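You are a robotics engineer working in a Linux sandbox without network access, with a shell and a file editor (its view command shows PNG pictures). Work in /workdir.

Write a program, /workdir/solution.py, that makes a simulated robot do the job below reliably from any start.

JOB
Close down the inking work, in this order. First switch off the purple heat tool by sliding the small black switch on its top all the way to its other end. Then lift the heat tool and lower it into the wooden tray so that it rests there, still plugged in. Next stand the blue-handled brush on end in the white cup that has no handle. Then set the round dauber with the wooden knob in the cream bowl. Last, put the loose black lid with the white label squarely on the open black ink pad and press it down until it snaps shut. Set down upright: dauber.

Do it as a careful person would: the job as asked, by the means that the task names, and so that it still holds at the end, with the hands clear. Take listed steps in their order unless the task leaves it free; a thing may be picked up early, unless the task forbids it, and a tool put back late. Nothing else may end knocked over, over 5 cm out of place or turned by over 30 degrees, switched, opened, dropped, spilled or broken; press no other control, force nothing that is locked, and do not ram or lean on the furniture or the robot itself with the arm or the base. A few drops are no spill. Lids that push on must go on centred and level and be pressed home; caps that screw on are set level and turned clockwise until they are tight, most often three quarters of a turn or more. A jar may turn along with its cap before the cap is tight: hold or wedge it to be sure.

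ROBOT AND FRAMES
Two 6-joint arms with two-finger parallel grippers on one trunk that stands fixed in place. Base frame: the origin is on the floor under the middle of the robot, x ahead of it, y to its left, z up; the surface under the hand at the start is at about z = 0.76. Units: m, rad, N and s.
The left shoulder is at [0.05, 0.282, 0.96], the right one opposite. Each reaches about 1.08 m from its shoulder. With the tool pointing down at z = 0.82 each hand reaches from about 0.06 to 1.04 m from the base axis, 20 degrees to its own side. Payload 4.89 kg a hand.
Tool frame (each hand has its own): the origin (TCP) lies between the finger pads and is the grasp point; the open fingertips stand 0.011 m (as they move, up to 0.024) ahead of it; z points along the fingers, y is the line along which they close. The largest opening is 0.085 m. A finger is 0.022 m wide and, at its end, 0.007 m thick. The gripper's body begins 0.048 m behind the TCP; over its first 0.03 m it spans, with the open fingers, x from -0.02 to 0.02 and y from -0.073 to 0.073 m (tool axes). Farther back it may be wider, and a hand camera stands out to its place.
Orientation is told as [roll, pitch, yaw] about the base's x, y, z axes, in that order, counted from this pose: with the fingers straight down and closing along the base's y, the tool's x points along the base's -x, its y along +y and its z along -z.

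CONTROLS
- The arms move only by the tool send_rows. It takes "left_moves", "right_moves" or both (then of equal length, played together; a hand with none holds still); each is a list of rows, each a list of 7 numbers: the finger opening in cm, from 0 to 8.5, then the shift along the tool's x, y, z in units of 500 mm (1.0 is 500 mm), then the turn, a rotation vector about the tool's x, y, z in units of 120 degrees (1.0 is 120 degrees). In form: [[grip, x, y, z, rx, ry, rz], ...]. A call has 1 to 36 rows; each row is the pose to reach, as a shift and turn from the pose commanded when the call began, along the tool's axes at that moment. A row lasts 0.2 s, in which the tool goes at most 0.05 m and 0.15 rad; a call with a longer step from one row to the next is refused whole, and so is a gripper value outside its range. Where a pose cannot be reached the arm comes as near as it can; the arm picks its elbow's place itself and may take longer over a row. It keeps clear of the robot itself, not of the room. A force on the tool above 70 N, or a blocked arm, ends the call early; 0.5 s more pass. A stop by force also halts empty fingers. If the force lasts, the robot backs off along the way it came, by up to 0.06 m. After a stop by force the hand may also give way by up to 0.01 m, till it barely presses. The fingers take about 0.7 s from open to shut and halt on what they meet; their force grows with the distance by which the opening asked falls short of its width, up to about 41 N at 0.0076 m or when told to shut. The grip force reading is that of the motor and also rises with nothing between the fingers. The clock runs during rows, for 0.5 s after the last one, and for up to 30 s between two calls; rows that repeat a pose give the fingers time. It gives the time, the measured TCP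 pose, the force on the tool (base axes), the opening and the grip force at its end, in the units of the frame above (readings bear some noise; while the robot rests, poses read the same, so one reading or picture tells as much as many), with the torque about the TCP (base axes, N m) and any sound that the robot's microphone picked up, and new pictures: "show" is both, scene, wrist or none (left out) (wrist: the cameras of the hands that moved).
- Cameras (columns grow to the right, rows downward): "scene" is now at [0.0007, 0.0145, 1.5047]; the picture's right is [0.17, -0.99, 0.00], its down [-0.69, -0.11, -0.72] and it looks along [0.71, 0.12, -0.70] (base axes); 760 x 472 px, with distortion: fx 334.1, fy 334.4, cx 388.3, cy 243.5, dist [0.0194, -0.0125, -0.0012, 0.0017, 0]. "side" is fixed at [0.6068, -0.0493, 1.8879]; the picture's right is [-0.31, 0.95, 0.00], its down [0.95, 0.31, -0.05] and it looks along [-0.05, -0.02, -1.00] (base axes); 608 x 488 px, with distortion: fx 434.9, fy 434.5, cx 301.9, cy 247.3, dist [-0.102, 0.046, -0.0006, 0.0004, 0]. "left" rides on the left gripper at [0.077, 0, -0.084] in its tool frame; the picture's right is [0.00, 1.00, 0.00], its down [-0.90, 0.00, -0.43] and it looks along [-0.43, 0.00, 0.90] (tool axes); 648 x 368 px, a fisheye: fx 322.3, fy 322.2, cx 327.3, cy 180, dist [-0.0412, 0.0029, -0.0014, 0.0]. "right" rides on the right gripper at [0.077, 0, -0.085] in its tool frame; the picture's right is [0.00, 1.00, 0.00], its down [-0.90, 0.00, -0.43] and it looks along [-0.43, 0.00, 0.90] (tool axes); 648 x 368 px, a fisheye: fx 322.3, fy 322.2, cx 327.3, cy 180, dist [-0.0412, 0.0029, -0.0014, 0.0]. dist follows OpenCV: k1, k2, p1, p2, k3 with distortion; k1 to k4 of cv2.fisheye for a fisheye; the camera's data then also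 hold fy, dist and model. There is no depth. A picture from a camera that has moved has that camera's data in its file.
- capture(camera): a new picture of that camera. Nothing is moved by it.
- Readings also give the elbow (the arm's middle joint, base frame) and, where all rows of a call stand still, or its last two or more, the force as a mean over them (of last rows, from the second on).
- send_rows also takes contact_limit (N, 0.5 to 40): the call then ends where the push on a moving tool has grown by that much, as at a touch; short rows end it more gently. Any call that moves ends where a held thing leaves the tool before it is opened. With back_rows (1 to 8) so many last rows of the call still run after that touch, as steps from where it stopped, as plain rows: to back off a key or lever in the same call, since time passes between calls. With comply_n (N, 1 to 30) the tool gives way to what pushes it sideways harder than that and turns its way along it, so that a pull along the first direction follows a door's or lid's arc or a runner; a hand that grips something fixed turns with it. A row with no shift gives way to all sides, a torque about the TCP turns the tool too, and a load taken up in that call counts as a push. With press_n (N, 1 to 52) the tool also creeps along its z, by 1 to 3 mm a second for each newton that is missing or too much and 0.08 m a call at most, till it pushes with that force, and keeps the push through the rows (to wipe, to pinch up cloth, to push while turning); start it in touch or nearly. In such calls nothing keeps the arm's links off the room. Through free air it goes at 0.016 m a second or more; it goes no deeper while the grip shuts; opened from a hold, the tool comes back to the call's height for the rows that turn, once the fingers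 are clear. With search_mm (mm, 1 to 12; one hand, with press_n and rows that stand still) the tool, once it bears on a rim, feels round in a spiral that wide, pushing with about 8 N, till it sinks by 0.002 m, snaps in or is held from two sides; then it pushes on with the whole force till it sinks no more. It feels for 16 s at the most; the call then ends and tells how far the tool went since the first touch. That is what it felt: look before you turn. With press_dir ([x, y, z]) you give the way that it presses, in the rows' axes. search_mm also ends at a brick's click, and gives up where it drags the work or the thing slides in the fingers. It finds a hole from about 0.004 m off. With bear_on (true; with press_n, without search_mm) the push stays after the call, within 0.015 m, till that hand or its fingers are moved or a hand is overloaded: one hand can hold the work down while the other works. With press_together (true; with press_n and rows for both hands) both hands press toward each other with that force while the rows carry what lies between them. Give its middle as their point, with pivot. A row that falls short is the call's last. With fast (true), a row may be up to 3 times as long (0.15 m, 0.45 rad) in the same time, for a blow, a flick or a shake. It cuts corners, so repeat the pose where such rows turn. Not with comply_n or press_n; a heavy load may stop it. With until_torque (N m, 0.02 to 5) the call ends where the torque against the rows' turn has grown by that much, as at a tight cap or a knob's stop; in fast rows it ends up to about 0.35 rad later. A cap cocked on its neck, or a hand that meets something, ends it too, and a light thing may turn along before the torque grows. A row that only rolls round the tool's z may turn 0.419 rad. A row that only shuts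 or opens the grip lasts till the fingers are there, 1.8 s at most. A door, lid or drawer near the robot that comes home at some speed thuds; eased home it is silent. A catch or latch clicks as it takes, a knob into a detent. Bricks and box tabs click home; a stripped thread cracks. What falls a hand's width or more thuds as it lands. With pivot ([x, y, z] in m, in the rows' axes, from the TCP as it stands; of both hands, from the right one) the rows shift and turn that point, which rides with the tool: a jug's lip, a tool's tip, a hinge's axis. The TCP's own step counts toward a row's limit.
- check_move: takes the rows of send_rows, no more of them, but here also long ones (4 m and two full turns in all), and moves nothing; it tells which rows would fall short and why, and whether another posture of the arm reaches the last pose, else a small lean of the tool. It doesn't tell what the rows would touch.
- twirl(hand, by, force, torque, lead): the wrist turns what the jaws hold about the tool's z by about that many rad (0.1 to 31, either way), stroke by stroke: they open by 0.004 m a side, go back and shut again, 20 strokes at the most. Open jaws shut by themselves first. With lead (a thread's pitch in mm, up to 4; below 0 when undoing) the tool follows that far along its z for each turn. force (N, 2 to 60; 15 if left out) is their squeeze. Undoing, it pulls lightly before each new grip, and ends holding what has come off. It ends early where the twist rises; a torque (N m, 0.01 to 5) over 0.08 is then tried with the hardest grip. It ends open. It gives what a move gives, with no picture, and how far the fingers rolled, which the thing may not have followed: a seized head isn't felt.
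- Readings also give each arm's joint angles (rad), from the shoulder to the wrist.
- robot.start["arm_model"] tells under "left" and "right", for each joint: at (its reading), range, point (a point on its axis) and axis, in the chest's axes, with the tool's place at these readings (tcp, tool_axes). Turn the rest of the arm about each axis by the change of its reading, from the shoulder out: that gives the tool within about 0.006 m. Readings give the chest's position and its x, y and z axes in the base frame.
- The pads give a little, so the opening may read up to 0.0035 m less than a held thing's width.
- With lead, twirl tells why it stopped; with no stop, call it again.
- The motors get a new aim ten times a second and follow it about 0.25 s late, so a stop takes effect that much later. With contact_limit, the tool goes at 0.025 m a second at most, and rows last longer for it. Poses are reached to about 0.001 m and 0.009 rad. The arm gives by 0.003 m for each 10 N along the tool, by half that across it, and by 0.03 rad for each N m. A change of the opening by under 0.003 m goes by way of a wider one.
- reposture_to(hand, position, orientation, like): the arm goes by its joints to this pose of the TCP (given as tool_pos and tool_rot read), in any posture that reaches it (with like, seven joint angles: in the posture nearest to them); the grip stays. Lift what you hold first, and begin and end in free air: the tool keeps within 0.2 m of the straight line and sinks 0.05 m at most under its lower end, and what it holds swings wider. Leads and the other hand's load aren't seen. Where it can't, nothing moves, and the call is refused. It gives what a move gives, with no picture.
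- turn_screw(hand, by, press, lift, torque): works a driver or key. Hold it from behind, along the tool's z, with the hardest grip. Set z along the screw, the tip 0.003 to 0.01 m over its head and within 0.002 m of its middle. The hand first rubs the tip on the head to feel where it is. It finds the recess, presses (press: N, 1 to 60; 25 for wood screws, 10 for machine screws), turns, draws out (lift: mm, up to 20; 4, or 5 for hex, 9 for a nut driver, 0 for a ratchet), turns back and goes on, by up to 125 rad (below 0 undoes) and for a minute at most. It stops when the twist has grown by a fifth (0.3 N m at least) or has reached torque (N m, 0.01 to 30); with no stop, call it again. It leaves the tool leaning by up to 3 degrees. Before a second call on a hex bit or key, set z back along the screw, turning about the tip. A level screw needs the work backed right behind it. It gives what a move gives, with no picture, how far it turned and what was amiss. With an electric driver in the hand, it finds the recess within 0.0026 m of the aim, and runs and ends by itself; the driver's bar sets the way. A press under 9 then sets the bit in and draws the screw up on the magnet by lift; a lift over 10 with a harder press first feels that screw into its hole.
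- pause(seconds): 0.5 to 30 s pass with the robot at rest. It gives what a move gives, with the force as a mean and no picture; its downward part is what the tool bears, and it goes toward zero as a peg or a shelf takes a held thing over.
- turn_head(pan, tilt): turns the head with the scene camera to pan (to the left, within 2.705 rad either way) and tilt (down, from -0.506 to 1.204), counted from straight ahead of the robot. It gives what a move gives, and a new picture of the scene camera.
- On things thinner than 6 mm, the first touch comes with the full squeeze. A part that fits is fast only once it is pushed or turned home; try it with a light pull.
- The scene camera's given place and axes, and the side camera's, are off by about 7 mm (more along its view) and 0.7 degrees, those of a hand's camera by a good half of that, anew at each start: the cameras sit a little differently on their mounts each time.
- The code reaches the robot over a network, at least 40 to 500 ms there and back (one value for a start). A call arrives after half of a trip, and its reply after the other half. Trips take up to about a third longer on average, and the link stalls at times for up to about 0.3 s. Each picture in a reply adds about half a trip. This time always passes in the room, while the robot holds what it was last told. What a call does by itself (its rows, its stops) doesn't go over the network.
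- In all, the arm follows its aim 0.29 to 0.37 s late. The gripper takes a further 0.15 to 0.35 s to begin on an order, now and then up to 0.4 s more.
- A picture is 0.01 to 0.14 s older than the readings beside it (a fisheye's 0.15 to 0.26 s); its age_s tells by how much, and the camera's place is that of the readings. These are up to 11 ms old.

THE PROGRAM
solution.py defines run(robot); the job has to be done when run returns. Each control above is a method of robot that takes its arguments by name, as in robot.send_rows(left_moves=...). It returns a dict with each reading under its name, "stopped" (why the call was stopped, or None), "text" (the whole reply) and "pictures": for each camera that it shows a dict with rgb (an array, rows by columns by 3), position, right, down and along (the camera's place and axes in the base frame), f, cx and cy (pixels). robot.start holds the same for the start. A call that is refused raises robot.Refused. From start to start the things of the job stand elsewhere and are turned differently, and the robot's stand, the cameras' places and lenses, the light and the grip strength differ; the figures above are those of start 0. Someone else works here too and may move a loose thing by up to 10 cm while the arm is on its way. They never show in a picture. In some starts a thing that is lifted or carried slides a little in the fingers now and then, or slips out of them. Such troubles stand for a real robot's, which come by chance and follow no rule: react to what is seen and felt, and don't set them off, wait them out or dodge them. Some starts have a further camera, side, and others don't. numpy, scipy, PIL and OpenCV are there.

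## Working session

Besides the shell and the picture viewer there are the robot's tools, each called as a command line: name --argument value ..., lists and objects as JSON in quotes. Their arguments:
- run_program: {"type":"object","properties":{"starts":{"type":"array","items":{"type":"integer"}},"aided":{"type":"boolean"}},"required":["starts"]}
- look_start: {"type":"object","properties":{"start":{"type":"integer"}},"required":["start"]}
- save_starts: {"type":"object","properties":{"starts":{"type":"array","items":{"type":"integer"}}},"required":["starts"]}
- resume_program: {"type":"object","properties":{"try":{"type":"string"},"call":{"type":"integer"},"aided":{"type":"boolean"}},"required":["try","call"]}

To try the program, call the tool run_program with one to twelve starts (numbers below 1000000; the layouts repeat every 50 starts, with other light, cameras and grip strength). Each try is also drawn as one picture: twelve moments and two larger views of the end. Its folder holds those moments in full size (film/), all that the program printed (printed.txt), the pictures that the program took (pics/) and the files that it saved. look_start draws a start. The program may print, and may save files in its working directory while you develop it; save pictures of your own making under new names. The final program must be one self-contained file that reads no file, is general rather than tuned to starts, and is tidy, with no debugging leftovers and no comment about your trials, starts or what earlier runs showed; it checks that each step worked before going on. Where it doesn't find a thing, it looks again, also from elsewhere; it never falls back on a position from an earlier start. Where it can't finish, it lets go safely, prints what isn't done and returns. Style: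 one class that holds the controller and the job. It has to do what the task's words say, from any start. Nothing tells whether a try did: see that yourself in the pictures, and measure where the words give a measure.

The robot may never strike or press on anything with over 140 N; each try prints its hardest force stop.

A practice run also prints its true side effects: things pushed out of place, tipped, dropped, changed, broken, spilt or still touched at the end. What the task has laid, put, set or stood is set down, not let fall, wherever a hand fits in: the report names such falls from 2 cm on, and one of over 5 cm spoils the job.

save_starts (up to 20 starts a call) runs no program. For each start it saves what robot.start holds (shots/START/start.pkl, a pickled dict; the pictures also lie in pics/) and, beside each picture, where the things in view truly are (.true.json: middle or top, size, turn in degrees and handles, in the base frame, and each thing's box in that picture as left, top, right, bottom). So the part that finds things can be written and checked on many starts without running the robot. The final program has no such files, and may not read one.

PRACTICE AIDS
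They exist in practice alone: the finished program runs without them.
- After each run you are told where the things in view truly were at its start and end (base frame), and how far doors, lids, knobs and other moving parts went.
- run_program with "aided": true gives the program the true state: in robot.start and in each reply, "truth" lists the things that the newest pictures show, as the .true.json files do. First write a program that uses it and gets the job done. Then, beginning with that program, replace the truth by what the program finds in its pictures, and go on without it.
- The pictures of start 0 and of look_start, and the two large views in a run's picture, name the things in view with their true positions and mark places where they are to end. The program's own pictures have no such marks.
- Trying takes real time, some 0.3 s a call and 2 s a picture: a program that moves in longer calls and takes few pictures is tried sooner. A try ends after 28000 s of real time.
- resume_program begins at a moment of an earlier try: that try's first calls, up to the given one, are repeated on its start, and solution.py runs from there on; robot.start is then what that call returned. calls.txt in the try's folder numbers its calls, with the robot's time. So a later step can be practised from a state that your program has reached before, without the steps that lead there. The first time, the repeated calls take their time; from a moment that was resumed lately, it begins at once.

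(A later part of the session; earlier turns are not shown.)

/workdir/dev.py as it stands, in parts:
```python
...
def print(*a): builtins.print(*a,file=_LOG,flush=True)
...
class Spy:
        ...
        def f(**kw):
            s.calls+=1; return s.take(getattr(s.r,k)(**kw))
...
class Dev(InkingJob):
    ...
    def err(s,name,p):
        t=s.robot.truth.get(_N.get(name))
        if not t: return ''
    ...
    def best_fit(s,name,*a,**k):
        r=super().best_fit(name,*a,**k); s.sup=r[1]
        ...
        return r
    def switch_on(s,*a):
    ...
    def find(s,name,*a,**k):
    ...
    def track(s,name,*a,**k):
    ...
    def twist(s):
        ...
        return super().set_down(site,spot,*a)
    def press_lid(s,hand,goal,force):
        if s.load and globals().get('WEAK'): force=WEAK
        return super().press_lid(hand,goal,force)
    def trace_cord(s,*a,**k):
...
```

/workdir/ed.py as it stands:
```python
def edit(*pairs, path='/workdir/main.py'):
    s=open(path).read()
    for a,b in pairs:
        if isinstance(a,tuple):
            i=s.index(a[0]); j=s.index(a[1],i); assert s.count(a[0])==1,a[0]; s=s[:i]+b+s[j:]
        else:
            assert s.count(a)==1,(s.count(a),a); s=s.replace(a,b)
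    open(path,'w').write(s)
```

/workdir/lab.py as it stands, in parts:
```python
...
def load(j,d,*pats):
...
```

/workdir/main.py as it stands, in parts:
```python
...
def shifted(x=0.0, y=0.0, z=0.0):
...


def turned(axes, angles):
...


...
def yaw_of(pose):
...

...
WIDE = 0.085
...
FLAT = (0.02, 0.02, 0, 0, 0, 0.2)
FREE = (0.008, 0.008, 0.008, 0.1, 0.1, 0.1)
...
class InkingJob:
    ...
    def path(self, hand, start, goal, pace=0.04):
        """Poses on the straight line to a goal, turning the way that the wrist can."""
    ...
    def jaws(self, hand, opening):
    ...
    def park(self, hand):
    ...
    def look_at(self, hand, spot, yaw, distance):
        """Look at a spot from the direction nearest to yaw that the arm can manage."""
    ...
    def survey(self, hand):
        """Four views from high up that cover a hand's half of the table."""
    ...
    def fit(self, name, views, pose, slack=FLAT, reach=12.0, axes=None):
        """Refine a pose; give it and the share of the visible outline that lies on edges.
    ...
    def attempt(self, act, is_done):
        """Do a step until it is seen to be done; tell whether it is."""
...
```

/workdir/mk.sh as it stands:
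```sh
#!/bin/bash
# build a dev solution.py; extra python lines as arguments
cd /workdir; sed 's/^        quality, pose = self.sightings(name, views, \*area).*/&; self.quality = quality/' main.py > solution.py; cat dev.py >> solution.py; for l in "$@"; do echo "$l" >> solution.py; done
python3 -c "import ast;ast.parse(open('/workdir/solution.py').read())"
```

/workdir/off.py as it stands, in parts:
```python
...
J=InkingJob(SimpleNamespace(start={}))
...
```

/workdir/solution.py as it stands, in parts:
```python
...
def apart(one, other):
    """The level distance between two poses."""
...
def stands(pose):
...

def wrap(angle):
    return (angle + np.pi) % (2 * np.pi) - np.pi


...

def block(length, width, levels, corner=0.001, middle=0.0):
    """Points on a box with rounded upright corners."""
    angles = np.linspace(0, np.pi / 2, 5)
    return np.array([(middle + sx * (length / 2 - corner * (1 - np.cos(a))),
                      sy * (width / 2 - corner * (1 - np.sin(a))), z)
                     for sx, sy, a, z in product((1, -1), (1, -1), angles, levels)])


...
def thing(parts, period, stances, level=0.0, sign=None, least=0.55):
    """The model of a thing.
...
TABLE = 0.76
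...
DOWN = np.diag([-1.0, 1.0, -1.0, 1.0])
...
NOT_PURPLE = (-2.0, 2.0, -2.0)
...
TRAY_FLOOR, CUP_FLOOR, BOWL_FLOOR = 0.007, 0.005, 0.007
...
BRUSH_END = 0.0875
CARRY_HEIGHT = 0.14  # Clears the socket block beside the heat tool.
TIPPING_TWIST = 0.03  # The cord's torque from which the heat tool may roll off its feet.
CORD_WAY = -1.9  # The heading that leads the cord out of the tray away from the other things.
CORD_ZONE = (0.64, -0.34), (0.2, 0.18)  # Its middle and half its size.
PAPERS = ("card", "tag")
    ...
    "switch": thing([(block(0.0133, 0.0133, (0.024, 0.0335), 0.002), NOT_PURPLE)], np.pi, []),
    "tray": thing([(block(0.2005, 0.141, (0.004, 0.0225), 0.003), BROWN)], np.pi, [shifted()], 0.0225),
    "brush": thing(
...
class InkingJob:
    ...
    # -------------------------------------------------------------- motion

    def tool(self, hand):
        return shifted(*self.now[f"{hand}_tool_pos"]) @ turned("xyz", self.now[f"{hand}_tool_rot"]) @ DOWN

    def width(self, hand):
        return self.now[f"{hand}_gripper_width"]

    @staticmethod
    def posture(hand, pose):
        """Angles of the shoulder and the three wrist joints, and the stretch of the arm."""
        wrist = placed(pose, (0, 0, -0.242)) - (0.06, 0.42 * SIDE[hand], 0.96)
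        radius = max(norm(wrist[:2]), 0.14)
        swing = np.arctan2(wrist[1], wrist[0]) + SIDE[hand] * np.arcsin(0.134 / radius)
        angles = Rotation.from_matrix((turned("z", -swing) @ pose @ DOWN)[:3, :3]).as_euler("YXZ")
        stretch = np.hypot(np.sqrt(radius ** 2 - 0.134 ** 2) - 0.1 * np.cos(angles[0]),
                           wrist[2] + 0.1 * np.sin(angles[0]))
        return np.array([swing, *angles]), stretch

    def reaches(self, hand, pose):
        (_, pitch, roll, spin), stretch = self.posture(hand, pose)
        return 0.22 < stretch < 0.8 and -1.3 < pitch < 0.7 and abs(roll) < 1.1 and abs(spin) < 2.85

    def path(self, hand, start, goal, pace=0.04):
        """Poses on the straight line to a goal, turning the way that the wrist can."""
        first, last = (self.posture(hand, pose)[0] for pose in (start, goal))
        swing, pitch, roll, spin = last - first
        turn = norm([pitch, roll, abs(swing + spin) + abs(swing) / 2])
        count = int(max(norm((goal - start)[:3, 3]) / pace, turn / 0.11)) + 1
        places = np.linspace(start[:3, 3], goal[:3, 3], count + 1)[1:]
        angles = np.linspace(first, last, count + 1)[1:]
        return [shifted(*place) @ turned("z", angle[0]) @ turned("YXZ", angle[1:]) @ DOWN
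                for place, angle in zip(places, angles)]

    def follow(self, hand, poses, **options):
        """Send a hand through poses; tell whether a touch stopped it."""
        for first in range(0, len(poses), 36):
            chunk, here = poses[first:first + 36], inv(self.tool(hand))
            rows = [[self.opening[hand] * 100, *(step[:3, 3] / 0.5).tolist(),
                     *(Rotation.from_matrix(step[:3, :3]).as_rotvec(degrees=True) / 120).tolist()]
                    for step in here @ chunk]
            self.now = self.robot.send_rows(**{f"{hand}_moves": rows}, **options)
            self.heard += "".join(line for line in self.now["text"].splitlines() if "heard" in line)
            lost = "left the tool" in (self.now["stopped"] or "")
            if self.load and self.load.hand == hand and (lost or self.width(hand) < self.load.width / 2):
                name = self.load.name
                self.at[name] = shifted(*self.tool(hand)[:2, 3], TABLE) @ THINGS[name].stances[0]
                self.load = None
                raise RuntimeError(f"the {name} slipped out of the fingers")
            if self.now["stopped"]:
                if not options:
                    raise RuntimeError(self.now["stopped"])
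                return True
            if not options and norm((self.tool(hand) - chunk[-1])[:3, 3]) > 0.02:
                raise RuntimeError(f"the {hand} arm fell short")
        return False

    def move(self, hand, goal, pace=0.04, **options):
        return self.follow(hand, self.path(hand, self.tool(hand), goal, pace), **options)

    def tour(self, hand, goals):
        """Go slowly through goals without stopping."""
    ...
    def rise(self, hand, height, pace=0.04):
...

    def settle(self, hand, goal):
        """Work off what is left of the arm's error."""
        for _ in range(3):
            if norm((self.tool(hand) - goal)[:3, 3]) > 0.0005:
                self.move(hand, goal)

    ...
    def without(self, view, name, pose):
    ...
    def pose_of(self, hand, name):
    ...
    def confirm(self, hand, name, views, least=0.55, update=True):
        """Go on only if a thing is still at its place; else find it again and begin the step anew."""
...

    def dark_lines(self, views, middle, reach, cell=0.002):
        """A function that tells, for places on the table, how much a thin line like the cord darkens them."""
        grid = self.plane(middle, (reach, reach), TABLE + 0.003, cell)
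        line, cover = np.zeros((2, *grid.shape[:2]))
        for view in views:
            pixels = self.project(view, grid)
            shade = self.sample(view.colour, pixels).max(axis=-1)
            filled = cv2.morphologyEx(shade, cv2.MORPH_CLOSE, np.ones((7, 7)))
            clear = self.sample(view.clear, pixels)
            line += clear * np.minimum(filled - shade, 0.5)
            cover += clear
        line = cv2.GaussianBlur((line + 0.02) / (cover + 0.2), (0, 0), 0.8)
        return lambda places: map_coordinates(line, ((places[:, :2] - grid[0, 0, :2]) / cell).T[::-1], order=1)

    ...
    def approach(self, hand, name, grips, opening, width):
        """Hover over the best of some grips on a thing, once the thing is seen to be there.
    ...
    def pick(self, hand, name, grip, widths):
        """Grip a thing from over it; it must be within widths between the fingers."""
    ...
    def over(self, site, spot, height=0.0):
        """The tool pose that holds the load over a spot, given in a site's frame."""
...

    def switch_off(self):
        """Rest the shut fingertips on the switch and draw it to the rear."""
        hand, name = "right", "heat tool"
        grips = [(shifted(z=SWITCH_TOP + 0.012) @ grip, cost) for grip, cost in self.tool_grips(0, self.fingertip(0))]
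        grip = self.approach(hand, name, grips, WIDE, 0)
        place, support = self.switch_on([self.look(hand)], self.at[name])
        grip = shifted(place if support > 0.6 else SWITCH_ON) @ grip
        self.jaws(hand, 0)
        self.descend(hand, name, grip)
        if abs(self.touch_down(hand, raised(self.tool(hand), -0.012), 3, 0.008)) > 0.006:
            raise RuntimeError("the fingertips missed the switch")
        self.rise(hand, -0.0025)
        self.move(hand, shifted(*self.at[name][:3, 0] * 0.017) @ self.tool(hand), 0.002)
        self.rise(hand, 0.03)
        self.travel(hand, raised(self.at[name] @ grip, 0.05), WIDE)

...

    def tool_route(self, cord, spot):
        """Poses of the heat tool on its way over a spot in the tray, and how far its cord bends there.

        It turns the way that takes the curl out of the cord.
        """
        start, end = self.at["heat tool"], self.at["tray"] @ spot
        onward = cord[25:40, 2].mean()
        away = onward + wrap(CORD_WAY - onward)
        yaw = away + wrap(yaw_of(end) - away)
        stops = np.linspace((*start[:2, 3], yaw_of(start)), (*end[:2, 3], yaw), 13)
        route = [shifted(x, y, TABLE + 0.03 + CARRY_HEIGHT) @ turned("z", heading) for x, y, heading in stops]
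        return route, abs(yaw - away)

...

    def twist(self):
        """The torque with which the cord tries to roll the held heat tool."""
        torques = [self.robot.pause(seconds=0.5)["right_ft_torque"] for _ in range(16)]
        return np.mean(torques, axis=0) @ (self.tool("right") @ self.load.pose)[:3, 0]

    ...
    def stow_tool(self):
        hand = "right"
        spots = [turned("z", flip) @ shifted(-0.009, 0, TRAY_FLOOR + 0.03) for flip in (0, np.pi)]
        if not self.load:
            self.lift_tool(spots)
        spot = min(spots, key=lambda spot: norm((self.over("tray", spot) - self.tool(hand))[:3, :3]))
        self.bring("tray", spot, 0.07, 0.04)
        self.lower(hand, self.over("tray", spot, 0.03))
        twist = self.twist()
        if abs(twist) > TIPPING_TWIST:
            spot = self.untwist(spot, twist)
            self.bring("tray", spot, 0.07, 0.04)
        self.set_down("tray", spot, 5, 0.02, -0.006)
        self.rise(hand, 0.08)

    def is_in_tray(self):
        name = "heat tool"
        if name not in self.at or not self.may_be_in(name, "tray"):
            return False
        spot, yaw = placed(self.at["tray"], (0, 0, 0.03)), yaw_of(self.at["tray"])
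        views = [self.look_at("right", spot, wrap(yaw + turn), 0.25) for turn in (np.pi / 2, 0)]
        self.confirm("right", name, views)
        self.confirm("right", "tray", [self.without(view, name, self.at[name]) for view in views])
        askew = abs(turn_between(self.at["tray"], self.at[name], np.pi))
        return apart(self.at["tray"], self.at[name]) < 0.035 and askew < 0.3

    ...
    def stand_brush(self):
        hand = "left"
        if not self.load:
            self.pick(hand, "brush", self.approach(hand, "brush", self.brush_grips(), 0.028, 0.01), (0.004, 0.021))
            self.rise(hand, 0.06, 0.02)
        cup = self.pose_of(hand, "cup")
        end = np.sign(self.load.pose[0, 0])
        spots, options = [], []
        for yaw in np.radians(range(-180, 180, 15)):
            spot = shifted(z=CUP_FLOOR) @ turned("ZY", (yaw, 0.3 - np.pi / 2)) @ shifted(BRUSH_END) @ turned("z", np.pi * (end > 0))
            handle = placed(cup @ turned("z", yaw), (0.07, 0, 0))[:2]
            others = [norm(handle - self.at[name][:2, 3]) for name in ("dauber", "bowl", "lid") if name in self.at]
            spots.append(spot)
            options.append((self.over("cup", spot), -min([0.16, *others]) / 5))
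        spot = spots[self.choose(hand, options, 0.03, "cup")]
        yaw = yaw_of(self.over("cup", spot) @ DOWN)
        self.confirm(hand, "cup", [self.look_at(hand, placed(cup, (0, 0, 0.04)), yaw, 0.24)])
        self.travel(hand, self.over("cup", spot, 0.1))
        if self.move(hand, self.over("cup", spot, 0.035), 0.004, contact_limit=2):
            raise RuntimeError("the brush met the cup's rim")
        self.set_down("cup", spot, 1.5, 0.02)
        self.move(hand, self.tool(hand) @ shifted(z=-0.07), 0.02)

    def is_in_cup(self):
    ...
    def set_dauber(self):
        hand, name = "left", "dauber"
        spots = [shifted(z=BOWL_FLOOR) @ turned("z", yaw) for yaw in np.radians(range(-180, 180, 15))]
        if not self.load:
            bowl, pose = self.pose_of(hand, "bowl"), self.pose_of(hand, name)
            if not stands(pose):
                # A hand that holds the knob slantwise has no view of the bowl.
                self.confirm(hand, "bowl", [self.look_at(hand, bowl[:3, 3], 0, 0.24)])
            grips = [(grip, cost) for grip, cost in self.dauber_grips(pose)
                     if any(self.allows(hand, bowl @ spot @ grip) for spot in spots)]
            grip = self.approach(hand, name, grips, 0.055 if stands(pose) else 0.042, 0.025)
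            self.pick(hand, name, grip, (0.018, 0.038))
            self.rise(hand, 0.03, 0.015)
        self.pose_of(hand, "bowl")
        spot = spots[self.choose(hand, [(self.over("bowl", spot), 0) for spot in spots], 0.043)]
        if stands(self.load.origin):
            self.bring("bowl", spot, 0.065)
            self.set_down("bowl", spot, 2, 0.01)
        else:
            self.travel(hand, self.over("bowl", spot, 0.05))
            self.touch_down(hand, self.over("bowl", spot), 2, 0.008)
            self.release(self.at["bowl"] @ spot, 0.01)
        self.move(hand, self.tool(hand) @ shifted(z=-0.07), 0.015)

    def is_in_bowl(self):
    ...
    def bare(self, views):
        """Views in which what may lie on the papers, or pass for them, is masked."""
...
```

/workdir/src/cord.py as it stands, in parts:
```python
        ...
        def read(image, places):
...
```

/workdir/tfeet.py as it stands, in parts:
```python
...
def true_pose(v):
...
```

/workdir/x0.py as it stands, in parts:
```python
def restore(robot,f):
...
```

```bash
cd /workdir && grep -n "find heat tool" runs/02[89]_start109/log.txt runs/032_start212/log.txt | cut -c1-150; cat > tflip.py <<'E'
__name__='x'; exec(open('tfeet.py').read())
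import itertools,os
for d in glob.glob('runs/02[89]_start109')+['runs/032_start212']+sorted(glob.glob('runs/031_start21*')):
    fs=sorted(glob.glob(d+'/*.pkl'),key=lambda f:int(os.path.basename(f).split('_')[0]))
    for tag,g in itertools.groupby(fs,key=lambda f:os.path.basename(f).split('_',1)[1]):
        if tag not in('lift_tool-survey.pkl','is_in_tray-look_at.pkl','find_near-look_at.pkl'): continue
        V=sum([load(f[5:-4]) for f in g],[]); T,roll=true_pose(V[-1])
        if abs(roll)<0.5: continue
        P=shifted(*T[:2,3],0.79)@turned('z',yaw_of(T)); F=P@shifted(0.045)@turned('z',np.pi)
        out=[]
        for p in (P,F):
            q,s=J.fit('heat tool',V,p,FLAT,8.0); q2,s2=J.fit('heat tool',V,q,FREE)
            out+=[round(s,2),round(s2,2)]
        print(V[-1].name[:32],round(np.degrees(roll)),*out)
E
python3 tflip.py
```

```text
runs/028_start109/log.txt:1:   11 c39 prepare-look_at find heat tool True 0.68 err [-0.8  1.9  0. ] -0.2 tilt 0
runs/028_start109/log.txt:29:   25 c90 find_near-look_at find heat tool True 0.66 err [-0.1  0.7  0. ] 0.1 tilt 0
runs/028_start109/log.txt:41:   39 c136 find_near-look_at find heat tool False 0.53 
runs/028_start109/log.txt:42:   46 c158 find_near-look_at find heat tool False 0.46 
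runs/028_start109/log.txt:43:   49 c167 find_near-look_at find heat tool False 0.45 
runs/028_start109/log.txt:44:   52 c176 find_near-look_at find heat tool False 0.47 
runs/028_start109/log.txt:45:   59 c199 find_near-look_at find heat tool False 0.46 
runs/028_start109/log.txt:46:   62 c208 find_near-look_at find heat tool False 0.46 
runs/028_start109/log.txt:47:   65 c217 find_near-look_at find heat tool False 0.48 
runs/028_start109/log.txt:49:   72 c240 find_near-look_at find heat tool False 0.47 
runs/028_start109/log.txt:50:   75 c249 find_near-look_at find heat tool False 0.46 
runs/028_start109/log.txt:51:   78 c258 find_near-look_at find heat tool False 0.47 
runs/028_start109/log.txt:52:   85 c281 find_near-look_at find heat tool False 0.47 
runs/028_start109/log.txt:53:   88 c290 find_near-look_at find heat tool False 0.45 
runs/028_start109/log.txt:54:   91 c299 find_near-look_at find heat tool False 0.48 
runs/028_start109/log.txt:56:   98 c322 find_near-look_at find heat tool False 0.46 
runs/028_start109/log.txt:57:   101 c331 find_near-look_at find heat tool False 0.46 
runs/028_start109/log.txt:58:   104 c340 find_near-look_at find heat tool False 0.47 
runs/028_start109/log.txt:59:   111 c363 find_near-look_at find heat tool False 0.47 
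runs/028_start109/log.txt:60:   114 c372 find_near-look_at find heat tool False 0.46 
runs/028_start109/log.txt:61:   117 c381 find_near-look_at find heat tool False 0.48 
runs/028_start109/log.txt:63:   124 c404 find_near-look_at find heat tool False 0.45 
runs/028_start109/log.txt:64:   127 c413 find_near-look_at find heat tool False 0.46 
runs/028_start109/log.txt:65:   130 c422 find_near-look_at find heat tool False 0.47 
runs/028_start109/log.txt:66:   137 c445 find_near-look_at find heat tool False 0.46 
runs/028_start109/log.txt:67:   140 c454 find_near-look_at find heat tool False 0.47 
runs/028_start109/log.txt:68:   143 c463 find_near-look_at find heat tool False 0.48 
runs/028_start109/log.txt:70:   150 c486 find_near-look_at find heat tool False 0.46 
runs/028_start109/log.txt:71:   153 c495 find_near-look_at find heat tool False 0.47 
runs/028_start109/log.txt:72:   156 c504 find_near-look_at find heat tool False 0.47 
runs/028_start109/log.txt:73:   163 c527 find_near-look_at find heat tool False 0.47 
runs/028_start109/log.txt:74:   166 c536 find_near-look_at find heat tool False 0.47 
runs/028_start109/log.txt:75:   169 c545 find_near-look_at find heat tool False 0.48 
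runs/028_start109/log.txt:77:   176 c568 find_near-look_at find heat tool False 0.45 
runs/028_start109/log.txt:78:   179 c577 find_near-look_at find heat tool False 0.47 
runs/028_start109/log.txt:79:   182 c586 find_near-look_at find heat tool False 0.47 
runs/028_start109/log.txt:80:   189 c609 find_near-look_at find heat tool False 0.45 
runs/028_start109/log.txt:81:   192 c618 find_near-look_at find heat tool False 0.45 
runs/028_start109/log.txt:82:   195 c627 find_near-look_at find heat tool False 0.48 
runs/028_start109/log.txt:84:   202 c650 find_near-look_at find heat tool False 0.46 
runs/028_start109/log.txt:85:   205 c659 find_near-look_at find heat tool False 0.45 
runs/028_start109/log.txt:86:   208 c668 find_near-look_at find heat tool False 0.47 
runs/028_start109/log.txt:87:   215 c691 find_near-look_at find heat tool False 0.47 
runs/028_start109/log.txt:88:   218 c700 find_near-look_at find heat tool False 0.47 
runs/028_start109/log.txt:89:   221 c709 find_near-look_at find heat tool False 0.49 
runs/028_start109/log.txt:91:   228 c732 find_near-look_at find heat tool False 0.46 
runs/028_start109/log.txt:92:   231 c741 find_near-look_at find heat tool False 0.47 
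runs/028_start109/log.txt:93:   234 c750 find_near-look_at find heat tool False 0.46 
runs/028_start109/log.txt:94:   241 c773 find_near-look_at find heat tool False 0.47 
runs/028_start109/log.txt:95:   244 c782 find_near-look_at find heat tool False 0.46 
runs/028_start109/log.txt:96:   247 c791 find_near-look_at find heat tool False 0.47 
runs/028_start109/log.txt:98:   254 c814 find_near-look_at find heat tool False 0.47 
runs/028_start109/log.txt:99:   257 c823 find_near-look_at find heat tool False 0.47 
runs/028_start109/log.txt:100:   260 c832 find_near-look_at find heat tool False 0.48 
runs/028_start109/log.txt:101:   267 c855 find_near-look_at find heat tool False 0.46 
runs/028_start109/log.txt:102:   270 c864 find_near-look_at find heat tool False 0.45 
runs/028_start109/log.txt:103:   273 c873 find_near-look_at find heat tool False 0.48 
runs/028_start109/log.txt:105:   280 c896 find_near-look_at find heat tool False 0.48 
runs/028_start109/log.txt:106:   283 c905 find_near-look_at find heat tool False 0.49 
runs/028_start109/log.txt:107:   286 c914 find_near-look_at find heat tool False 0.5 
runs/028_start109/log.txt:108:   293 c937 find_near-look_at find heat tool False 0.46 
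runs/028_start109/log.txt:109:   296 c946 find_near-look_at find heat tool False 0.48 
runs/028_start109/log.txt:110:   299 c955 find_near-look_at find heat tool False 0.46 
runs/029_start109/log.txt:1:   11 c39 prepare-look_at find heat tool True 0.69 err [-0.5  1.5  0. ] -0.2 tilt 0
runs/029_start109/log.txt:29:   25 c88 find_near-look_at find heat tool True 0.68 err [ 0.2  1.  -0.8] -0.0 tilt 0
runs/029_start109/log.txt:43:   39 c137 find_near-look_at find heat tool True 0.53 err [ 1.   0.8 -2.9] -0.7 tilt 88
runs/029_start109/log.txt:49:   47 c161 find_near-look_at find heat tool True 0.48 err [-20.  -39.7  -1.9] 179.6 tilt 88
runs/029_start109/log.txt:55:   55 c185 find_near-look_at find heat tool True 0.49 err [ 1.  -0.1 -3.3] -0.4 tilt 88
runs/029_start109/log.txt:61:   63 c209 find_near-look_at find heat tool True 0.47 err [-20.6 -40.6  -2.1] 179.9 tilt 88
runs/029_start109/log.txt:75:   77 c259 find_near-look_at find heat tool True 0.61 err [-1.5 -0.4 -1.6] 0.2 tilt 77
runs/029_start109/log.txt:82:   86 c287 find_near-look_at find heat tool True 0.64 err [-1.7  0.1 -1.5] 0.1 tilt 77
runs/029_start109/log.txt:100:   104 c352 find_near-look_at find heat tool True 0.62 err [-2.1 -1.1 -1.3] 0.8 tilt 86
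runs/029_start109/log.txt:110:   114 c383 find_near-look_at find heat tool True 0.59 err [-2.  -0.8 -1.8] 0.5 tilt 87
runs/032_start212/log.txt:1:   11 c39 prepare-look_at find heat tool True 0.85 err [0.1 1.3 0. ] -0.9 tilt 0
runs/032_start212/log.txt:37:   30 c114 find_near-look_at find heat tool True 0.57 err [ 2.2  2.6 -3.7] -0.7 tilt 92
028_start109/36_lift_tool-survey -88 0.69 0.71 0.55 0.58
028_start109/39_find_near-look_a -88 0.53 0.61 0.44 0.54
028_start109/52_find_near-look_a -88 0.31 0.58 0.32 0.52
028_start109/65_find_near-look_a -88 0.31 0.58 0.32 0.52
028_start109/78_find_near-look_a -88 0.31 0.58 0.31 0.53
028_start109/91_find_near-look_a -88 0.32 0.57 0.32 0.51
028_start109/104_find_near-look_ -88 0.33 0.57 0.32 0.54
028_start109/117_find_near-look_ -88 0.33 0.58 0.31 0.52
028_start109/130_find_near-look_ -88 0.33 0.58 0.33 0.54
028_start109/143_find_near-look_ -88 0.33 0.58 0.32 0.51
028_start109/156_find_near-look_ -88 0.34 0.58 0.32 0.55
028_start109/169_find_near-look_ -88 0.32 0.58 0.3 0.53
028_start109/182_find_near-look_ -88 0.32 0.58 0.33 0.55
028_start109/195_find_near-look_ -88 0.31 0.58 0.31 0.51
028_start109/208_find_near-look_ -88 0.32 0.58 0.32 0.54
028_start109/221_find_near-look_ -88 0.33 0.58 0.32 0.53
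028_start109/234_find_near-look_ -88 0.33 0.58 0.33 0.55
028_start109/247_find_near-look_ -88 0.31 0.58 0.31 0.52
028_start109/260_find_near-look_ -88 0.32 0.59 0.32 0.54
028_start109/273_find_near-look_ -88 0.32 0.57 0.31 0.52
028_start109/286_find_near-look_ -88 0.32 0.59 0.29 0.48
028_start109/299_find_near-look_ -88 0.33 0.59 0.34 0.54
029_start109/36_lift_tool-survey -88 0.7 0.72 0.55 0.56
029_start109/39_find_near-look_a -88 0.53 0.62 0.44 0.51
029_start109/43_lift_tool-survey -88 0.72 0.73 0.57 0.57
029_start109/47_find_near-look_a -88 0.49 0.62 0.4 0.56
029_start109/51_lift_tool-survey -88 0.64 0.73 0.56 0.57
029_start109/55_find_near-look_a -88 0.45 0.61 0.37 0.51
029_start109/59_lift_tool-survey -88 0.66 0.73 0.57 0.57
029_start109/63_find_near-look_a -88 0.49 0.63 0.4 0.56
029_start109/67_lift_tool-survey -88 0.68 0.75 0.55 0.58
029_start109/74_is_in_tray-look_ -77 0.7 0.84 0.44 0.48
029_start109/77_find_near-look_a -77 0.48 0.74 0.39 0.54
029_start109/81_lift_tool-survey -77 0.7 0.81 0.52 0.53
029_start109/86_find_near-look_a -77 0.55 0.76 0.46 0.55
029_start109/88_is_in_tray-look_ -77 0.76 0.86 0.44 0.48
029_start109/92_lift_tool-survey -77 0.73 0.84 0.53 0.59
029_start109/99_find_near-look_a -86 0.55 0.7 0.5 0.55
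029_start109/101_is_in_tray-look -86 0.68 0.79 0.47 0.46
029_start109/104_find_near-look_ -86 0.6 0.72 0.5 0.54
029_start109/108_lift_tool-surve -86 0.73 0.77 0.51 0.55
029_start109/114_find_near-look_ -88 0.58 0.73 0.48 0.52
029_start109/116_is_in_tray-look -88 0.72 0.78 0.51 0.47
029_start109/120_lift_tool-surve -88 0.75 0.77 0.52 0.53
029_start109/127_is_in_tray-look -88 0.7 0.81 0.53 0.6
032_start212/27_is_in_tray-look_ 94 0.69 0.74 0.48 0.5
032_start212/30_find_near-look_a 94 0.58 0.71 0.48 0.5
032_start212/34_lift_tool-survey 94 0.75 0.8 0.48 0.49
032_start212/41_is_in_tray-look_ 118 0.76 0.8 0.47 0.46
```

```bash
cd /workdir && python3 - <<'E'
from ed import edit
edit(
('''def wrap(angle):''','''def roll_of(pose):
    return np.arctan2(pose[2, 1], pose[2, 2])


def wrap(angle):'''),
('''def block(length, width, levels, corner=0.001, middle=0.0):''','''def block(length, width, levels, corner=0.001, middle=0.0):'''),
('''    "tray": thing(''','''    "feet": thing([(block(0.012, 0.036, (-0.03, -0.019), middle=x), NOT_PURPLE) for x in (-0.031, 0.069)],
                  2 * np.pi, []),
    "tray": thing('''),
('''    def dark_lines(self''','''    def note_roll(self, views):
        """Note how far the heat tool has rolled: if its switch is not on top, its feet tell."""
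        name = "heat tool"
        pose = self.at[name] @ turned("x", -roll_of(self.at[name]))
        if self.switch_on(views, pose)[1] < 0.5:
            pose, _ = self.best_fit(name, views, [pose, pose @ shifted(0.045) @ turned("z", np.pi)], FREE)
            starts = [pose @ turned("x", roll) for roll in (-2.05, -1.5, 1.5, 2.05)]
            pose, _ = self.best_fit("feet", views, starts, (0, 0, 0, 0.05, 0, 0), 5.0, pose)
        self.at[name] = pose

    def dark_lines(self'''),
(('''    @staticmethod
    def tool_grips(''','''    def switch_off(self):'''),'''    @staticmethod
    def tool_grips(along, height, rolls=(0, -0.3, 0.3)):
        return [(shifted(along) @ turned("XZY", (roll, flip, pitch)) @ DOWN @ shifted(z=-height),
                 (abs(roll) + abs(pitch)) / 30)
                for flip, roll, pitch in product((0, np.pi), rolls, (0, -0.3, 0.3))]

'''),
(('''    def tool_route(self''','''    def twist(self):'''),'''    @staticmethod
    def tray_spots(grip):
        """The heat tool's poses in the tray, either way round and as upright as the hand can lean."""
        lean = np.arctan2(grip[1, 2], -grip[2, 2])
        roll = np.clip(lean, -0.7, 0.7) - lean
        height = TRAY_FLOOR + 0.03 * np.cos(roll) + 0.018 * abs(np.sin(roll))
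        rest = shifted(-0.009, -0.015 * np.sign(roll), height) @ turned("x", roll)
        return [turned("z", flip) @ rest for flip in (0, np.pi)]

    def tool_route(self, cord, grip):
        """The cost and the tool poses of the best way over the tray: in reach, and uncurling the cord."""
        start, onward, routes = self.at["heat tool"], cord[25:40, 2].mean(), []
        away = onward + wrap(CORD_WAY - onward)
        for spot in self.tray_spots(grip):
            end = self.at["tray"] @ spot
            yaw = away + wrap(yaw_of(end) - away)
            stops = np.linspace((*start[:2, 3], yaw_of(start), roll_of(start)), (*end[:2, 3], yaw, roll_of(end)), 13)
            poses = [shifted(x, y, CARRY_LEVEL) @ turned("ZX", angles) @ grip for x, y, *angles in stops]
            routes.append((abs(yaw - away) + 5 * sum(not self.reaches("right", pose) for pose in poses), poses))
        return min(routes, key=lambda route: route[0])

    def lift_tool(self):
        """Pick the heat tool up and carry it over the tray; if it lies on its side, grip it beside the switch."""
        hand, name = "right", "heat tool"
        for needed in (name, "tray"):
            self.pose_of(hand, needed)
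        views = self.survey(hand)
        self.confirm(hand, name, views, 0.4, update=False)
        self.note_roll(views)
        views = [self.without(view, name, self.at[name]) for view in views]
        self.confirm(hand, "tray", views, 0.4, update=False)
        for paper in PAPERS:
            if paper not in self.homes and self.find(paper, self.bare(views), *CORD_ZONE):
                self.homes[paper] = self.at[paper]
        cord, roll = self.trace_cord(views, self.at[name]), roll_of(self.at[name])
        if stands(self.at[name]):
            grips, opening = self.tool_grips(0.012, -0.003), 0.072
        else:
            grips, opening = self.tool_grips(0.042, 0, [0.55 * np.sign(roll) - roll]), 0.066
        grips = [(grip, cost + self.tool_route(cord, grip)[0] / 300) for grip, cost in grips]
        grip = self.approach(hand, name, grips, opening, 0.05)
        self.pick(hand, name, grip, (0.044, 0.06))
        self.tour(hand, self.tool_route(cord, grip)[1])

'''),
('''        spots = [turned("z", flip) @ shifted(-0.009, 0, TRAY_FLOOR + 0.03) for flip in (0, np.pi)]
        if not self.load:
            self.lift_tool(spots)
        spot = min(spots, key=lambda spot: norm((self.over("tray", spot) - self.tool(hand))[:3, :3]))
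''','''        if not self.load:
            self.lift_tool()
        spot = min(self.tray_spots(inv(self.load.pose)),
                   key=lambda spot: norm((self.over("tray", spot) - self.tool(hand))[:3, :3]))
'''),
('''-0.006)
        self.rise(hand, 0.08)
''','''-0.006)
        self.withdraw(hand)
'''),
('''        self.move(hand, self.tool(hand) @ shifted(z=-0.07), 0.02)
''','''        self.withdraw(hand)
'''),
('''        self.move(hand, self.tool(hand) @ shifted(z=-0.07), 0.015)
''','''        self.withdraw(hand)
'''),
('''    def settle(self, hand, goal):''','''    def withdraw(self, hand):
        self.move(hand, self.tool(hand) @ shifted(z=-0.07), 0.015)

    def settle(self, hand, goal):'''),
('''        self.confirm("right", name, views)
        self.confirm("right", "tray", [self''','''        if not (self.track(name, views) or self.find(name, views, spot[:2], (0.1, 0.1))):
            return False
        self.note_roll(views)
        self.confirm("right", "tray", [self'''),
('''        return apart(self.at["tray"], self.at[name]) < 0.035 and askew < 0.3''','''        return stands(self.at[name]) and apart(self.at["tray"], self.at[name]) < 0.035 and askew < 0.3'''),
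('''CARRY_HEIGHT = 0.14  # Clears''','''CARRY_LEVEL = TABLE + 0.17  # Clears'''),
)
edit(('''    def press_lid(s,hand''','''    def note_roll(s,views):
        s.finding=1; super().note_roll(views); s.finding=0; print('   ROLL',round(np.degrees(roll_of(s.at['heat tool']))),s.err('heat tool',s.at['heat tool']))
    def press_lid(s,hand'''),path='dev.py')
E
cat > tfeet3.py <<'E'
__name__='x'; exec(open('tfeet.py').read())
import itertools,os
for d in ['runs/029_start109','runs/032_start212']:
    fs=sorted(glob.glob(d+'/*.pkl'),key=lambda f:int(os.path.basename(f).split('_')[0]))
    for tag,g in itertools.groupby(fs,key=lambda f:os.path.basename(f).split('_',1)[1]):
        if tag not in('lift_tool-survey.pkl','is_in_tray-look_at.pkl'): continue
        V=sum([load(f[5:-4]) for f in g],[]); T,roll=true_pose(V[-1]); J.at=dict(V[-1].at)
        if not (J.track('heat tool',V,0.4) or J.find('heat tool',V,T[:2,3],(0.1,0.1))): print('not found'); continue
        J.note_roll(V); print(V[-1].name[:32],round(np.degrees(roll)),round(np.degrees(roll_of(J.at['heat tool']))),err(V[-1],'heat tool',J.at['heat tool']))
E
python3 tfeet3.py; grep -n "DROP\|slipped\|injected" runs/029_start109/log.txt | head; tail -3 runs/029_start109/solution.py; sed -n 30,44p runs/029_start109/log.txt | cut -c1-120
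```

```text
029_start109/20_lift_tool-survey 0 0 [-0.9  1.4  0. ] yaw -0.2 tilt 0/0
029_start109/29_lift_tool-survey 0 0 [-0.4  1.3 -0.8] yaw -0.7 tilt 1/0
029_start109/36_lift_tool-survey -88 -88 [-2.2  1.4  1.7] yaw -1.1 tilt 88/88
029_start109/43_lift_tool-survey -88 -91 [-2.5  1.7  2.6] yaw -1.6 tilt 91/88
029_start109/51_lift_tool-survey -88 -86 [-0.7  1.6 -0.8] yaw -1.4 tilt 86/88
029_start109/59_lift_tool-survey -88 -94 [-0.6  1.6 -0.9] yaw -1.3 tilt 94/88
029_start109/67_lift_tool-survey -88 -86 [-0.7  2.  -0.9] yaw -1.7 tilt 86/88
029_start109/74_is_in_tray-look_ -77 -85 [ 0.9  0.5 -0.2] yaw -0.2 tilt 85/77
029_start109/81_lift_tool-survey -77 -117 [0.2 1.1 2. ] yaw -0.3 tilt 117/77
029_start109/88_is_in_tray-look_ -77 -84 [ 0.9  0.6 -0.7] yaw -0.1 tilt 84/77
029_start109/92_lift_tool-survey -77 -84 [0.5 1.1 0.5] yaw -0.3 tilt 84/77
029_start109/101_is_in_tray-look -86 -90 [-0.   0.5  0.8] yaw 0.3 tilt 90/86
029_start109/108_lift_tool-surve -86 -87 [-0.9 -0.   0.5] yaw 0.6 tilt 87/86
029_start109/116_is_in_tray-look -88 -88 [ 0.9  0.4 -0.9] yaw -0.3 tilt 88/87
029_start109/120_lift_tool-surve -88 -115 [-0.9  0.1  0.4] yaw 0.4 tilt 115/87
029_start109/127_is_in_tray-look -88 -111 [0.9 0.7 2. ] yaw 0.8 tilt 111/87
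032_start212/20_lift_tool-survey -2 0 [-0.3  0.5  0. ] yaw 0.1 tilt 0/0
032_start212/27_is_in_tray-look_ 94 86 [ 2.1  0.3 -1.1] yaw -0.6 tilt 86/92
032_start212/34_lift_tool-survey 94 91 [ 1.   0.9 -2.6] yaw -1.0 tilt 91/92
032_start212/41_is_in_tray-look_ 118 118 [ 1.2  1.  -2.2] yaw -0.2 tilt 118/117
37:   DROP heat tool 0.54 [ 721.5 -272.9  926.9]
41:Trouble: injected drop.
    print('cpu',round(time.process_time()-t),'t',spy.t,'pics',j.n)
SKIP=('stand_brush','set_dauber','close_pad')
DROP={'heat tool':(0.15,0.9,0)}
Trouble: the heat tool was not seen at its place.
   29 c100 lift_tool-survey track heat tool True 0.67 err [-0.5  1.3 -0.8] -0.7 tilt 0
   29 c100 lift_tool-survey track tray True 0.97 err [-0.5  0.6  0.5] -0.2 tilt 0
   cord [-104. -115. -161. -190. -293. -213.]
   30 c103 lift_tool-approach track heat tool True 0.63 err [ 0.1  1.  -0.8] 0.0 tilt 0
   31 c106 pick-descend track heat tool True 0.4 err [-0.4 -0.2 -0.8] -0.3 tilt 0
   32 c109 pick-descend track heat tool True 0.48 err [ 2.2  4.3 -0.8] -0.8 tilt 0
   DROP heat tool 0.54 [ 721.5 -272.9  926.9]
   MOVED white tag [0.74, -0.31, 0.76] -96.0 -> [0.737, -0.307, 0.76] -95.0 0
   MOVED kraft backing card [0.734, -0.451, 0.76] -86.0 -> [0.737, -0.444, 0.76] -86.0 0
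   heard: thud
Trouble: injected drop.
   36 c128 lift_tool-survey track heat tool False 0.15 err [-117.9  -21.2    3. ] 118.2 tilt 88
   39 c137 find_near-look_at find heat tool True 0.53 err [ 1.   0.8 -2.9] -0.7 tilt 88
Trouble: the heat tool was not seen at its place.
```

```bash
cd /workdir && cat x0.py > x5.py && cat >> x5.py <<'E'
def run(robot):
    spy,j=restore(robot,PK); j.load=None
    j.jaws('right',WIDE)
    j.attempt(j.stow_tool,j.is_in_tray); j.park('right')
E
grep -n capture runs/029_start109/calls.txt | sed -n 32,37p; ./mk.sh "$(cat x5.py)" "PK='/workdir/runs/029_start109/33_lift_tool-survey.pkl'"
```

```text
106:106 199.5 s capture
109:109 203.2 s capture
119:119 221.4 s capture
122:122 227.1 s capture
125:125 232.8 s capture
128:128 238.4 s capture
```

resume_program --try "029_start109" --call 119 --aided true

```text
start 109: the program ran to its end; ended at 419 s after 106 calls; force stops 0; side effects: none; picture: runs/038_start109/film.png
truly, at the start (base frame, m): heat tool switch middle [0.815, -0.288, 0.82], slid to 0.012 (shut 0.0, open 0.012); heat tool middle [0.815, -0.287, 0.788], turned -104.0 degrees; tray for finished cards middle [0.568, -0.228, 0.772], turned 128.0 degrees; wash brush middle [0.556, 0.129, 0.765], turned 172.0 degrees; rinsing cup middle [0.481, 0.03, 0.8], turned 109.0 degrees; ink dauber middle [0.86, 0.141, 0.814], turned -90.0 degrees; dye bowl middle [0.504, 0.335, 0.782], turned 123.0 degrees; black ink pad middle [0.86, 0.141, 0.771], turned -74.0 degrees; white tag middle [0.74, -0.31, 0.76], turned -96.0 degrees; kraft backing card middle [0.735, -0.45, 0.76], turned -86.0 degrees; heat tool cord middle [0.642, -0.498, 0.765]; heat tool plug middle [0.895, -0.523, 0.835], turned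 180.0 degrees; square acrylic block middle [0.752, 0.128, 0.77], turned -77.0 degrees; ink pad lid middle [0.77, -0.09, 0.766], turned -90.0 degrees; long lettering stamp middle [0.752, 0.128, 0.764], turned 103.0 degrees; wooden stamp middle [0.95, -0.195, 0.772], turned -10.0 degrees
truly, at the end (base frame, m): heat tool switch middle [0.585, -0.222, 0.826], slid to 0.0009 (shut 0.0, open 0.012); heat tool middle [0.577, -0.212, 0.794], turned -51.0 degrees; tray for finished cards middle [0.568, -0.228, 0.772], turned 128.0 degrees; wash brush middle [0.556, 0.129, 0.765], turned 172.0 degrees; rinsing cup middle [0.481, 0.03, 0.8], turned 109.0 degrees; ink dauber middle [0.86, 0.141, 0.814], turned -90.0 degrees; dye bowl middle [0.504, 0.335, 0.782], turned 123.0 degrees; black ink pad middle [0.86, 0.141, 0.771], turned -74.0 degrees; heat tool cord middle [0.626, -0.481, 0.765]
truly, parts that move: heat tool switch slides from 0 (shut) to 12 (open) mm: 12 at the start, -0 to 12 on the way, 0.9 at the end
```

```bash
cd /workdir && cut -c1-150 $(ls -d runs/0* | tail -1)/log.txt; ./mk.sh "$(cat x5.py)" "PK='/workdir/runs/032_start212/26_is_in_tray-look_at.pkl'"
```

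```text
STEP stow_tool call 1 t 222.7
   83 c13 lift_tool-survey track heat tool False 0.2 err [-104.2  -20.     3. ] 108.1 tilt 88
   86 c22 find_near-look_at find heat tool True 0.43 err [-1.9  1.5  3. ] 0.9 tilt 88
Trouble: the heat tool was not seen at its place.
   90 c34 lift_tool-survey track heat tool True 0.64 err [-2.8  2.4  3. ] 2.0 tilt 88
   ROLL -87 err [-0.9  2.   0.2] -1.5 tilt 88
   90 c34 lift_tool-survey track tray True 0.98 err [-0.6  0.6  0.5] -0.2 tilt 0
   90 c34 lift_tool-survey find card True 0.97 err [-0.1  3.1  0. ] -0.4 tilt 0
   90 c34 lift_tool-survey find tag True 0.91 err [-0.6  1.4  0. ] -0.4 tilt 0
   cord [-116. -116. -144. -184. -287. -207.]
   91 c37 lift_tool-approach track heat tool False 0.53 err [-0.5  2.3  0.2] 0.0 tilt 88
   94 c46 find_near-look_at find heat tool True 0.4 err [0.3 0.3 3. ] -0.1 tilt 88
Trouble: the heat tool was not seen at its place.
   98 c58 lift_tool-survey track heat tool True 0.63 err [-2.7  2.1  3. ] 2.0 tilt 88
   ROLL -86 err [-0.4  1.9 -0.5] -1.7 tilt 88
   98 c58 lift_tool-survey track tray True 0.98 err [-0.6  0.5  0.5] -0.2 tilt 0
   cord [-116. -121. -144. -184. -288. -202.]
   99 c61 lift_tool-approach track heat tool True 0.51 err [ 0.2  3.7 -0.5] 0.3 tilt 88
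   100 c64 pick-descend track heat tool True 0.37 err [-0.7  1.4 -0.5] 1.0 tilt 88
   101 c67 pick-descend track heat tool True 0.37 err [-1.8  1.1 -0.5] 1.2 tilt 88
   102 c73 stow_tool-bring load heat tool  err [-1.9  0.9  2.1] -1.3 tilt 20 w 51.5
   102 c73 stow_tool-bring track tray True 0.86 err [1.7 1.6 0.5] -0.2 tilt 0
   TWIST -0.02 spin 2.51
   103 c94 set_down-set_down load heat tool  err [-1.5  0.9  1.8] -0.8 tilt 20 w 51.5
   103 c94 set_down-set_down track tray True 0.71 err [1.  2.2 0.5] -0.1 tilt 0
   touch 3.3 True
   105 c105 is_in_tray-look_at track heat tool True 0.59 err [ 2.  -1.3  4.6] 0.2 tilt 0
   ROLL 0 err [ 2.4 -1.   4.6] 0.2 tilt 0
   105 c105 is_in_tray-look_at track tray True 1.0 err [-0.   1.1  0.5] -0.2 tilt 0
RESULT stow_tool True
```

resume_program --try "032_start212" --call 100 --aided true

```text
start 212: the program ran to its end; ended at 1097 s after 445 calls; force stops 0; side effects: heat tool tipped; picture: runs/039_start212/film.png
truly, at the start (base frame, m): heat tool switch middle [0.76, -0.326, 0.82], slid to 0.012 (shut 0.0, open 0.012); heat tool middle [0.76, -0.325, 0.788], turned -102.0 degrees; tray for finished cards middle [0.486, -0.184, 0.772], turned -14.0 degrees; wash brush middle [0.45, 0.189, 0.765], turned 10.0 degrees; rinsing cup middle [0.583, 0.032, 0.8], turned -96.0 degrees; ink dauber middle [0.81, 0.191, 0.814], turned -90.0 degrees; dye bowl middle [0.586, 0.38, 0.782], turned -22.0 degrees; black ink pad middle [0.81, 0.191, 0.771], turned -74.0 degrees; white tag middle [0.69, -0.26, 0.76], turned -96.0 degrees; kraft backing card middle [0.685, -0.4, 0.76], turned -86.0 degrees; heat tool cord middle [0.59, -0.466, 0.765]; ink pad lid middle [0.72, -0.04, 0.766], turned -90.0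 degrees; square acrylic block middle [0.702, 0.178, 0.77], turned -77.0 degrees; long lettering stamp middle [0.702, 0.178, 0.764], turned 103.0 degrees; heat tool plug middle [0.845, -0.473, 0.835], turned 180.0 degrees; wooden stamp middle [0.9, -0.145, 0.772], turned -10.0 degrees
truly, at the end (base frame, m): heat tool switch middle [0.498, -0.123, 0.774], slid to 0.0 (shut 0.0, open 0.012); heat tool middle [0.503, -0.15, 0.795], turned 166.0 degrees; tray for finished cards middle [0.49, -0.178, 0.772], turned -12.0 degrees; wash brush middle [0.45, 0.189, 0.765], turned 10.0 degrees; rinsing cup middle [0.583, 0.032, 0.8], turned -96.0 degrees; ink dauber middle [0.81, 0.191, 0.814], turned -90.0 degrees; dye bowl middle [0.586, 0.38, 0.782], turned -22.0 degrees; black ink pad middle [0.81, 0.191, 0.771], turned -74.0 degrees; heat tool cord middle [0.483, -0.348, 0.778]
truly, parts that move: heat tool switch slides from 0 (shut) to 12 (open) mm: 12 at the start, 0 to 12 on the way, 0 at the end
```

```bash
cd /workdir && cut -c1-150 $(ls -d runs/0* | tail -1)/log.txt | head -70
```

```text
STEP stow_tool call 1 t 186.1
   83 c13 lift_tool-survey track heat tool False 0.21 err [ -3.1 -18.1  -0.3] -15.1 tilt 117
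   86 c22 find_near-look_at find heat tool True 0.57 err [ 2.2  3.4 -4.8] -0.1 tilt 117
Trouble: the heat tool was not seen at its place.
   88 c29 is_in_tray-look_at track heat tool True 0.75 err [ 1.7  3.5 -4.8] -0.1 tilt 117
   ROLL 120 err [2.4 1.2 0.6] 0.2 tilt 117
   88 c29 is_in_tray-look_at track tray True 0.93 err [ 0.6  0.3 -0.7] 0.3 tilt 0
   92 c41 lift_tool-survey track heat tool True 0.75 err [1.4 1.4 0.6] -0.2 tilt 117
   ROLL 117 err [ 1.   1.6 -2.4] -0.4 tilt 117
   92 c41 lift_tool-survey track tray True 0.92 err [ 0.2 -0.4 -0.7] 0.2 tilt 0
   92 c41 lift_tool-survey find card True 0.94 err [1.1 1.1 0. ] 0.4 tilt 0
   92 c41 lift_tool-survey find tag True 0.85 err [ 0.  -0.2  0. ] -0.6 tilt 0
   cord [-145. -174. -122.  -48.  -13.   50.]
   93 c44 lift_tool-approach track heat tool True 0.73 err [ 2.1 -0.4 -2.4] 0.3 tilt 117
   94 c47 pick-descend track heat tool True 0.49 err [ 0.2 -0.5 -2.4] 0.3 tilt 117
Trouble: something is in the way.
   96 c56 is_in_tray-look_at track heat tool True 0.78 err [ 0.9  0.9 -2.4] -0.9 tilt 117
   ROLL 119 err [ 0.7  0.9 -1.8] -0.9 tilt 117
   96 c56 is_in_tray-look_at track tray True 0.93 err [ 0.5  0.1 -0.7] -0.3 tilt 0
   100 c68 lift_tool-survey track heat tool True 0.79 err [ 1.   1.  -1.8] -1.2 tilt 117
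   ROLL 118 err [ 0.8  1.  -2.6] -1.2 tilt 117
   100 c68 lift_tool-survey track tray True 0.91 err [ 0.2 -0.7 -0.7] -0.4 tilt 0
   cord [-144. -172. -132.  -46.  -12.   62.]
   101 c71 lift_tool-approach track heat tool True 0.71 err [ 4.1 -0.9 -2.6] -0.9 tilt 117
   102 c74 pick-descend track heat tool True 0.6 err [ 4.3 -1.3 -2.6] -0.7 tilt 117
Trouble: something is in the way.
   104 c84 is_in_tray-look_at track heat tool True 0.76 err [ 1.   1.2 -2.6] -0.8 tilt 117
   ROLL 85 err [ 1.   0.8 -1.8] -0.7 tilt 117
   104 c84 is_in_tray-look_at track tray True 0.93 err [ 0.7  0.  -0.7] -0.3 tilt 0
   108 c96 lift_tool-survey track heat tool True 0.77 err [ 0.9  0.8 -1.8] -1.0 tilt 117
   ROLL 118 err [ 0.7  1.1 -1.5] -1.1 tilt 117
   108 c96 lift_tool-survey track tray True 0.92 err [ 0.2 -0.8 -0.7] -0.4 tilt 0
   cord [-131. -166. -143.  -45.  -11.   52.]
   109 c99 lift_tool-approach track heat tool True 0.66 err [-1.9 -0.6 -1.5] -0.6 tilt 117
   110 c102 pick-descend track heat tool True 0.76 err [-1.2 -1.8 -1.5] -1.2 tilt 117
   111 c105 pick-descend track heat tool True 0.81 err [-0.5 -0.4 -1.5] 1.3 tilt 117
   MOVED tray for finished cards [0.487, -0.181, 0.772] -14.0 -> [0.489, -0.186, 0.772] -12.0 0
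   112 c113 stow_tool-bring load heat tool  err [-1.9  1.  -1.6] -0.2 tilt 42 w 51.4
   112 c113 stow_tool-bring track tray True 0.88 err [ 0.8  1.8 -0.7] -0.1 tilt 0
   TWIST 0.037 spin 0.11
   UNTWIST lift
   113 c135 stow_tool-bring load heat tool  err [-2.   0.5 -1.8] -0.2 tilt 43 w 51.4
   113 c135 stow_tool-bring track tray True 0.89 err [ 0.6  1.7 -0.7] 0.2 tilt 0
   TWIST 0.051 spin 0.12
   114 c156 set_down-set_down load heat tool  err [-2.   0.6 -2. ] -0.8 tilt 43 w 51.4
   114 c156 set_down-set_down track tray True 1.0 err [ 0.3  2.4 -0.7] 0.2 tilt 0
   touch 3.1 True
   116 c166 is_in_tray-look_at track heat tool False 0.57 err [2.5 1.2 3. ] 0.2 tilt 117
   116 c166 is_in_tray-look_at find heat tool True 0.58 err [ 3.1  2.6 -7. ] -0.2 tilt 117
   ROLL 83 err [ 1.4  0.7 -2.8] 0.1 tilt 117
   116 c166 is_in_tray-look_at track tray True 0.94 err [ 0.3  0.2 -0.7] 0.4 tilt 0
   120 c178 lift_tool-survey track heat tool True 0.82 err [ 1.2  0.7 -2.8] -0.3 tilt 117
   ROLL 117 err [ 1.4  1.  -2.3] -0.4 tilt 117
   120 c178 lift_tool-survey track tray True 0.89 err [-0.1 -0.7 -0.7] 0.3 tilt 0
   cord [ 113.  -18.  -59. -190. -202. -173.]
   121 c181 lift_tool-approach track heat tool True 0.67 err [ 2.7 -0.9 -2.3] 0.0 tilt 117
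   122 c184 pick-descend track heat tool True 0.67 err [ 0.2 -1.  -2.3] 0.8 tilt 117
Trouble: something is in the way.
   124 c194 is_in_tray-look_at track heat tool True 0.75 err [ 1.   0.6 -2.3] -0.3 tilt 117
   ROLL 119 err [ 1.1  0.7 -1.8] -0.3 tilt 117
   124 c194 is_in_tray-look_at track tray True 0.94 err [ 0.6  0.5 -0.7] 0.3 tilt 0
   128 c206 lift_tool-survey track heat tool True 0.79 err [ 0.6  0.7 -1.8] -0.6 tilt 117
   ROLL 117 err [ 0.5  0.8 -3.2] -0.7 tilt 117
   128 c206 lift_tool-survey track tray True 0.92 err [ 0.1 -0.1 -0.7] 0.3 tilt 0
   cord [ 114.  -12.   -6. -172. -190. -213.]
   129 c209 lift_tool-approach track heat tool True 0.68 err [ 2.8 -1.2 -3.2] -0.0 tilt 117
   130 c212 pick-descend track heat tool True 0.69 err [ 0.7 -0.9 -3.2] 0.5 tilt 117
Trouble: something is in the way.
   132 c222 is_in_tray-look_at track heat tool True 0.78 err [ 1.4  1.  -3.2] -0.3 tilt 117
   ROLL 120 err [ 1.1  0.9 -1.5] -0.1 tilt 117
```

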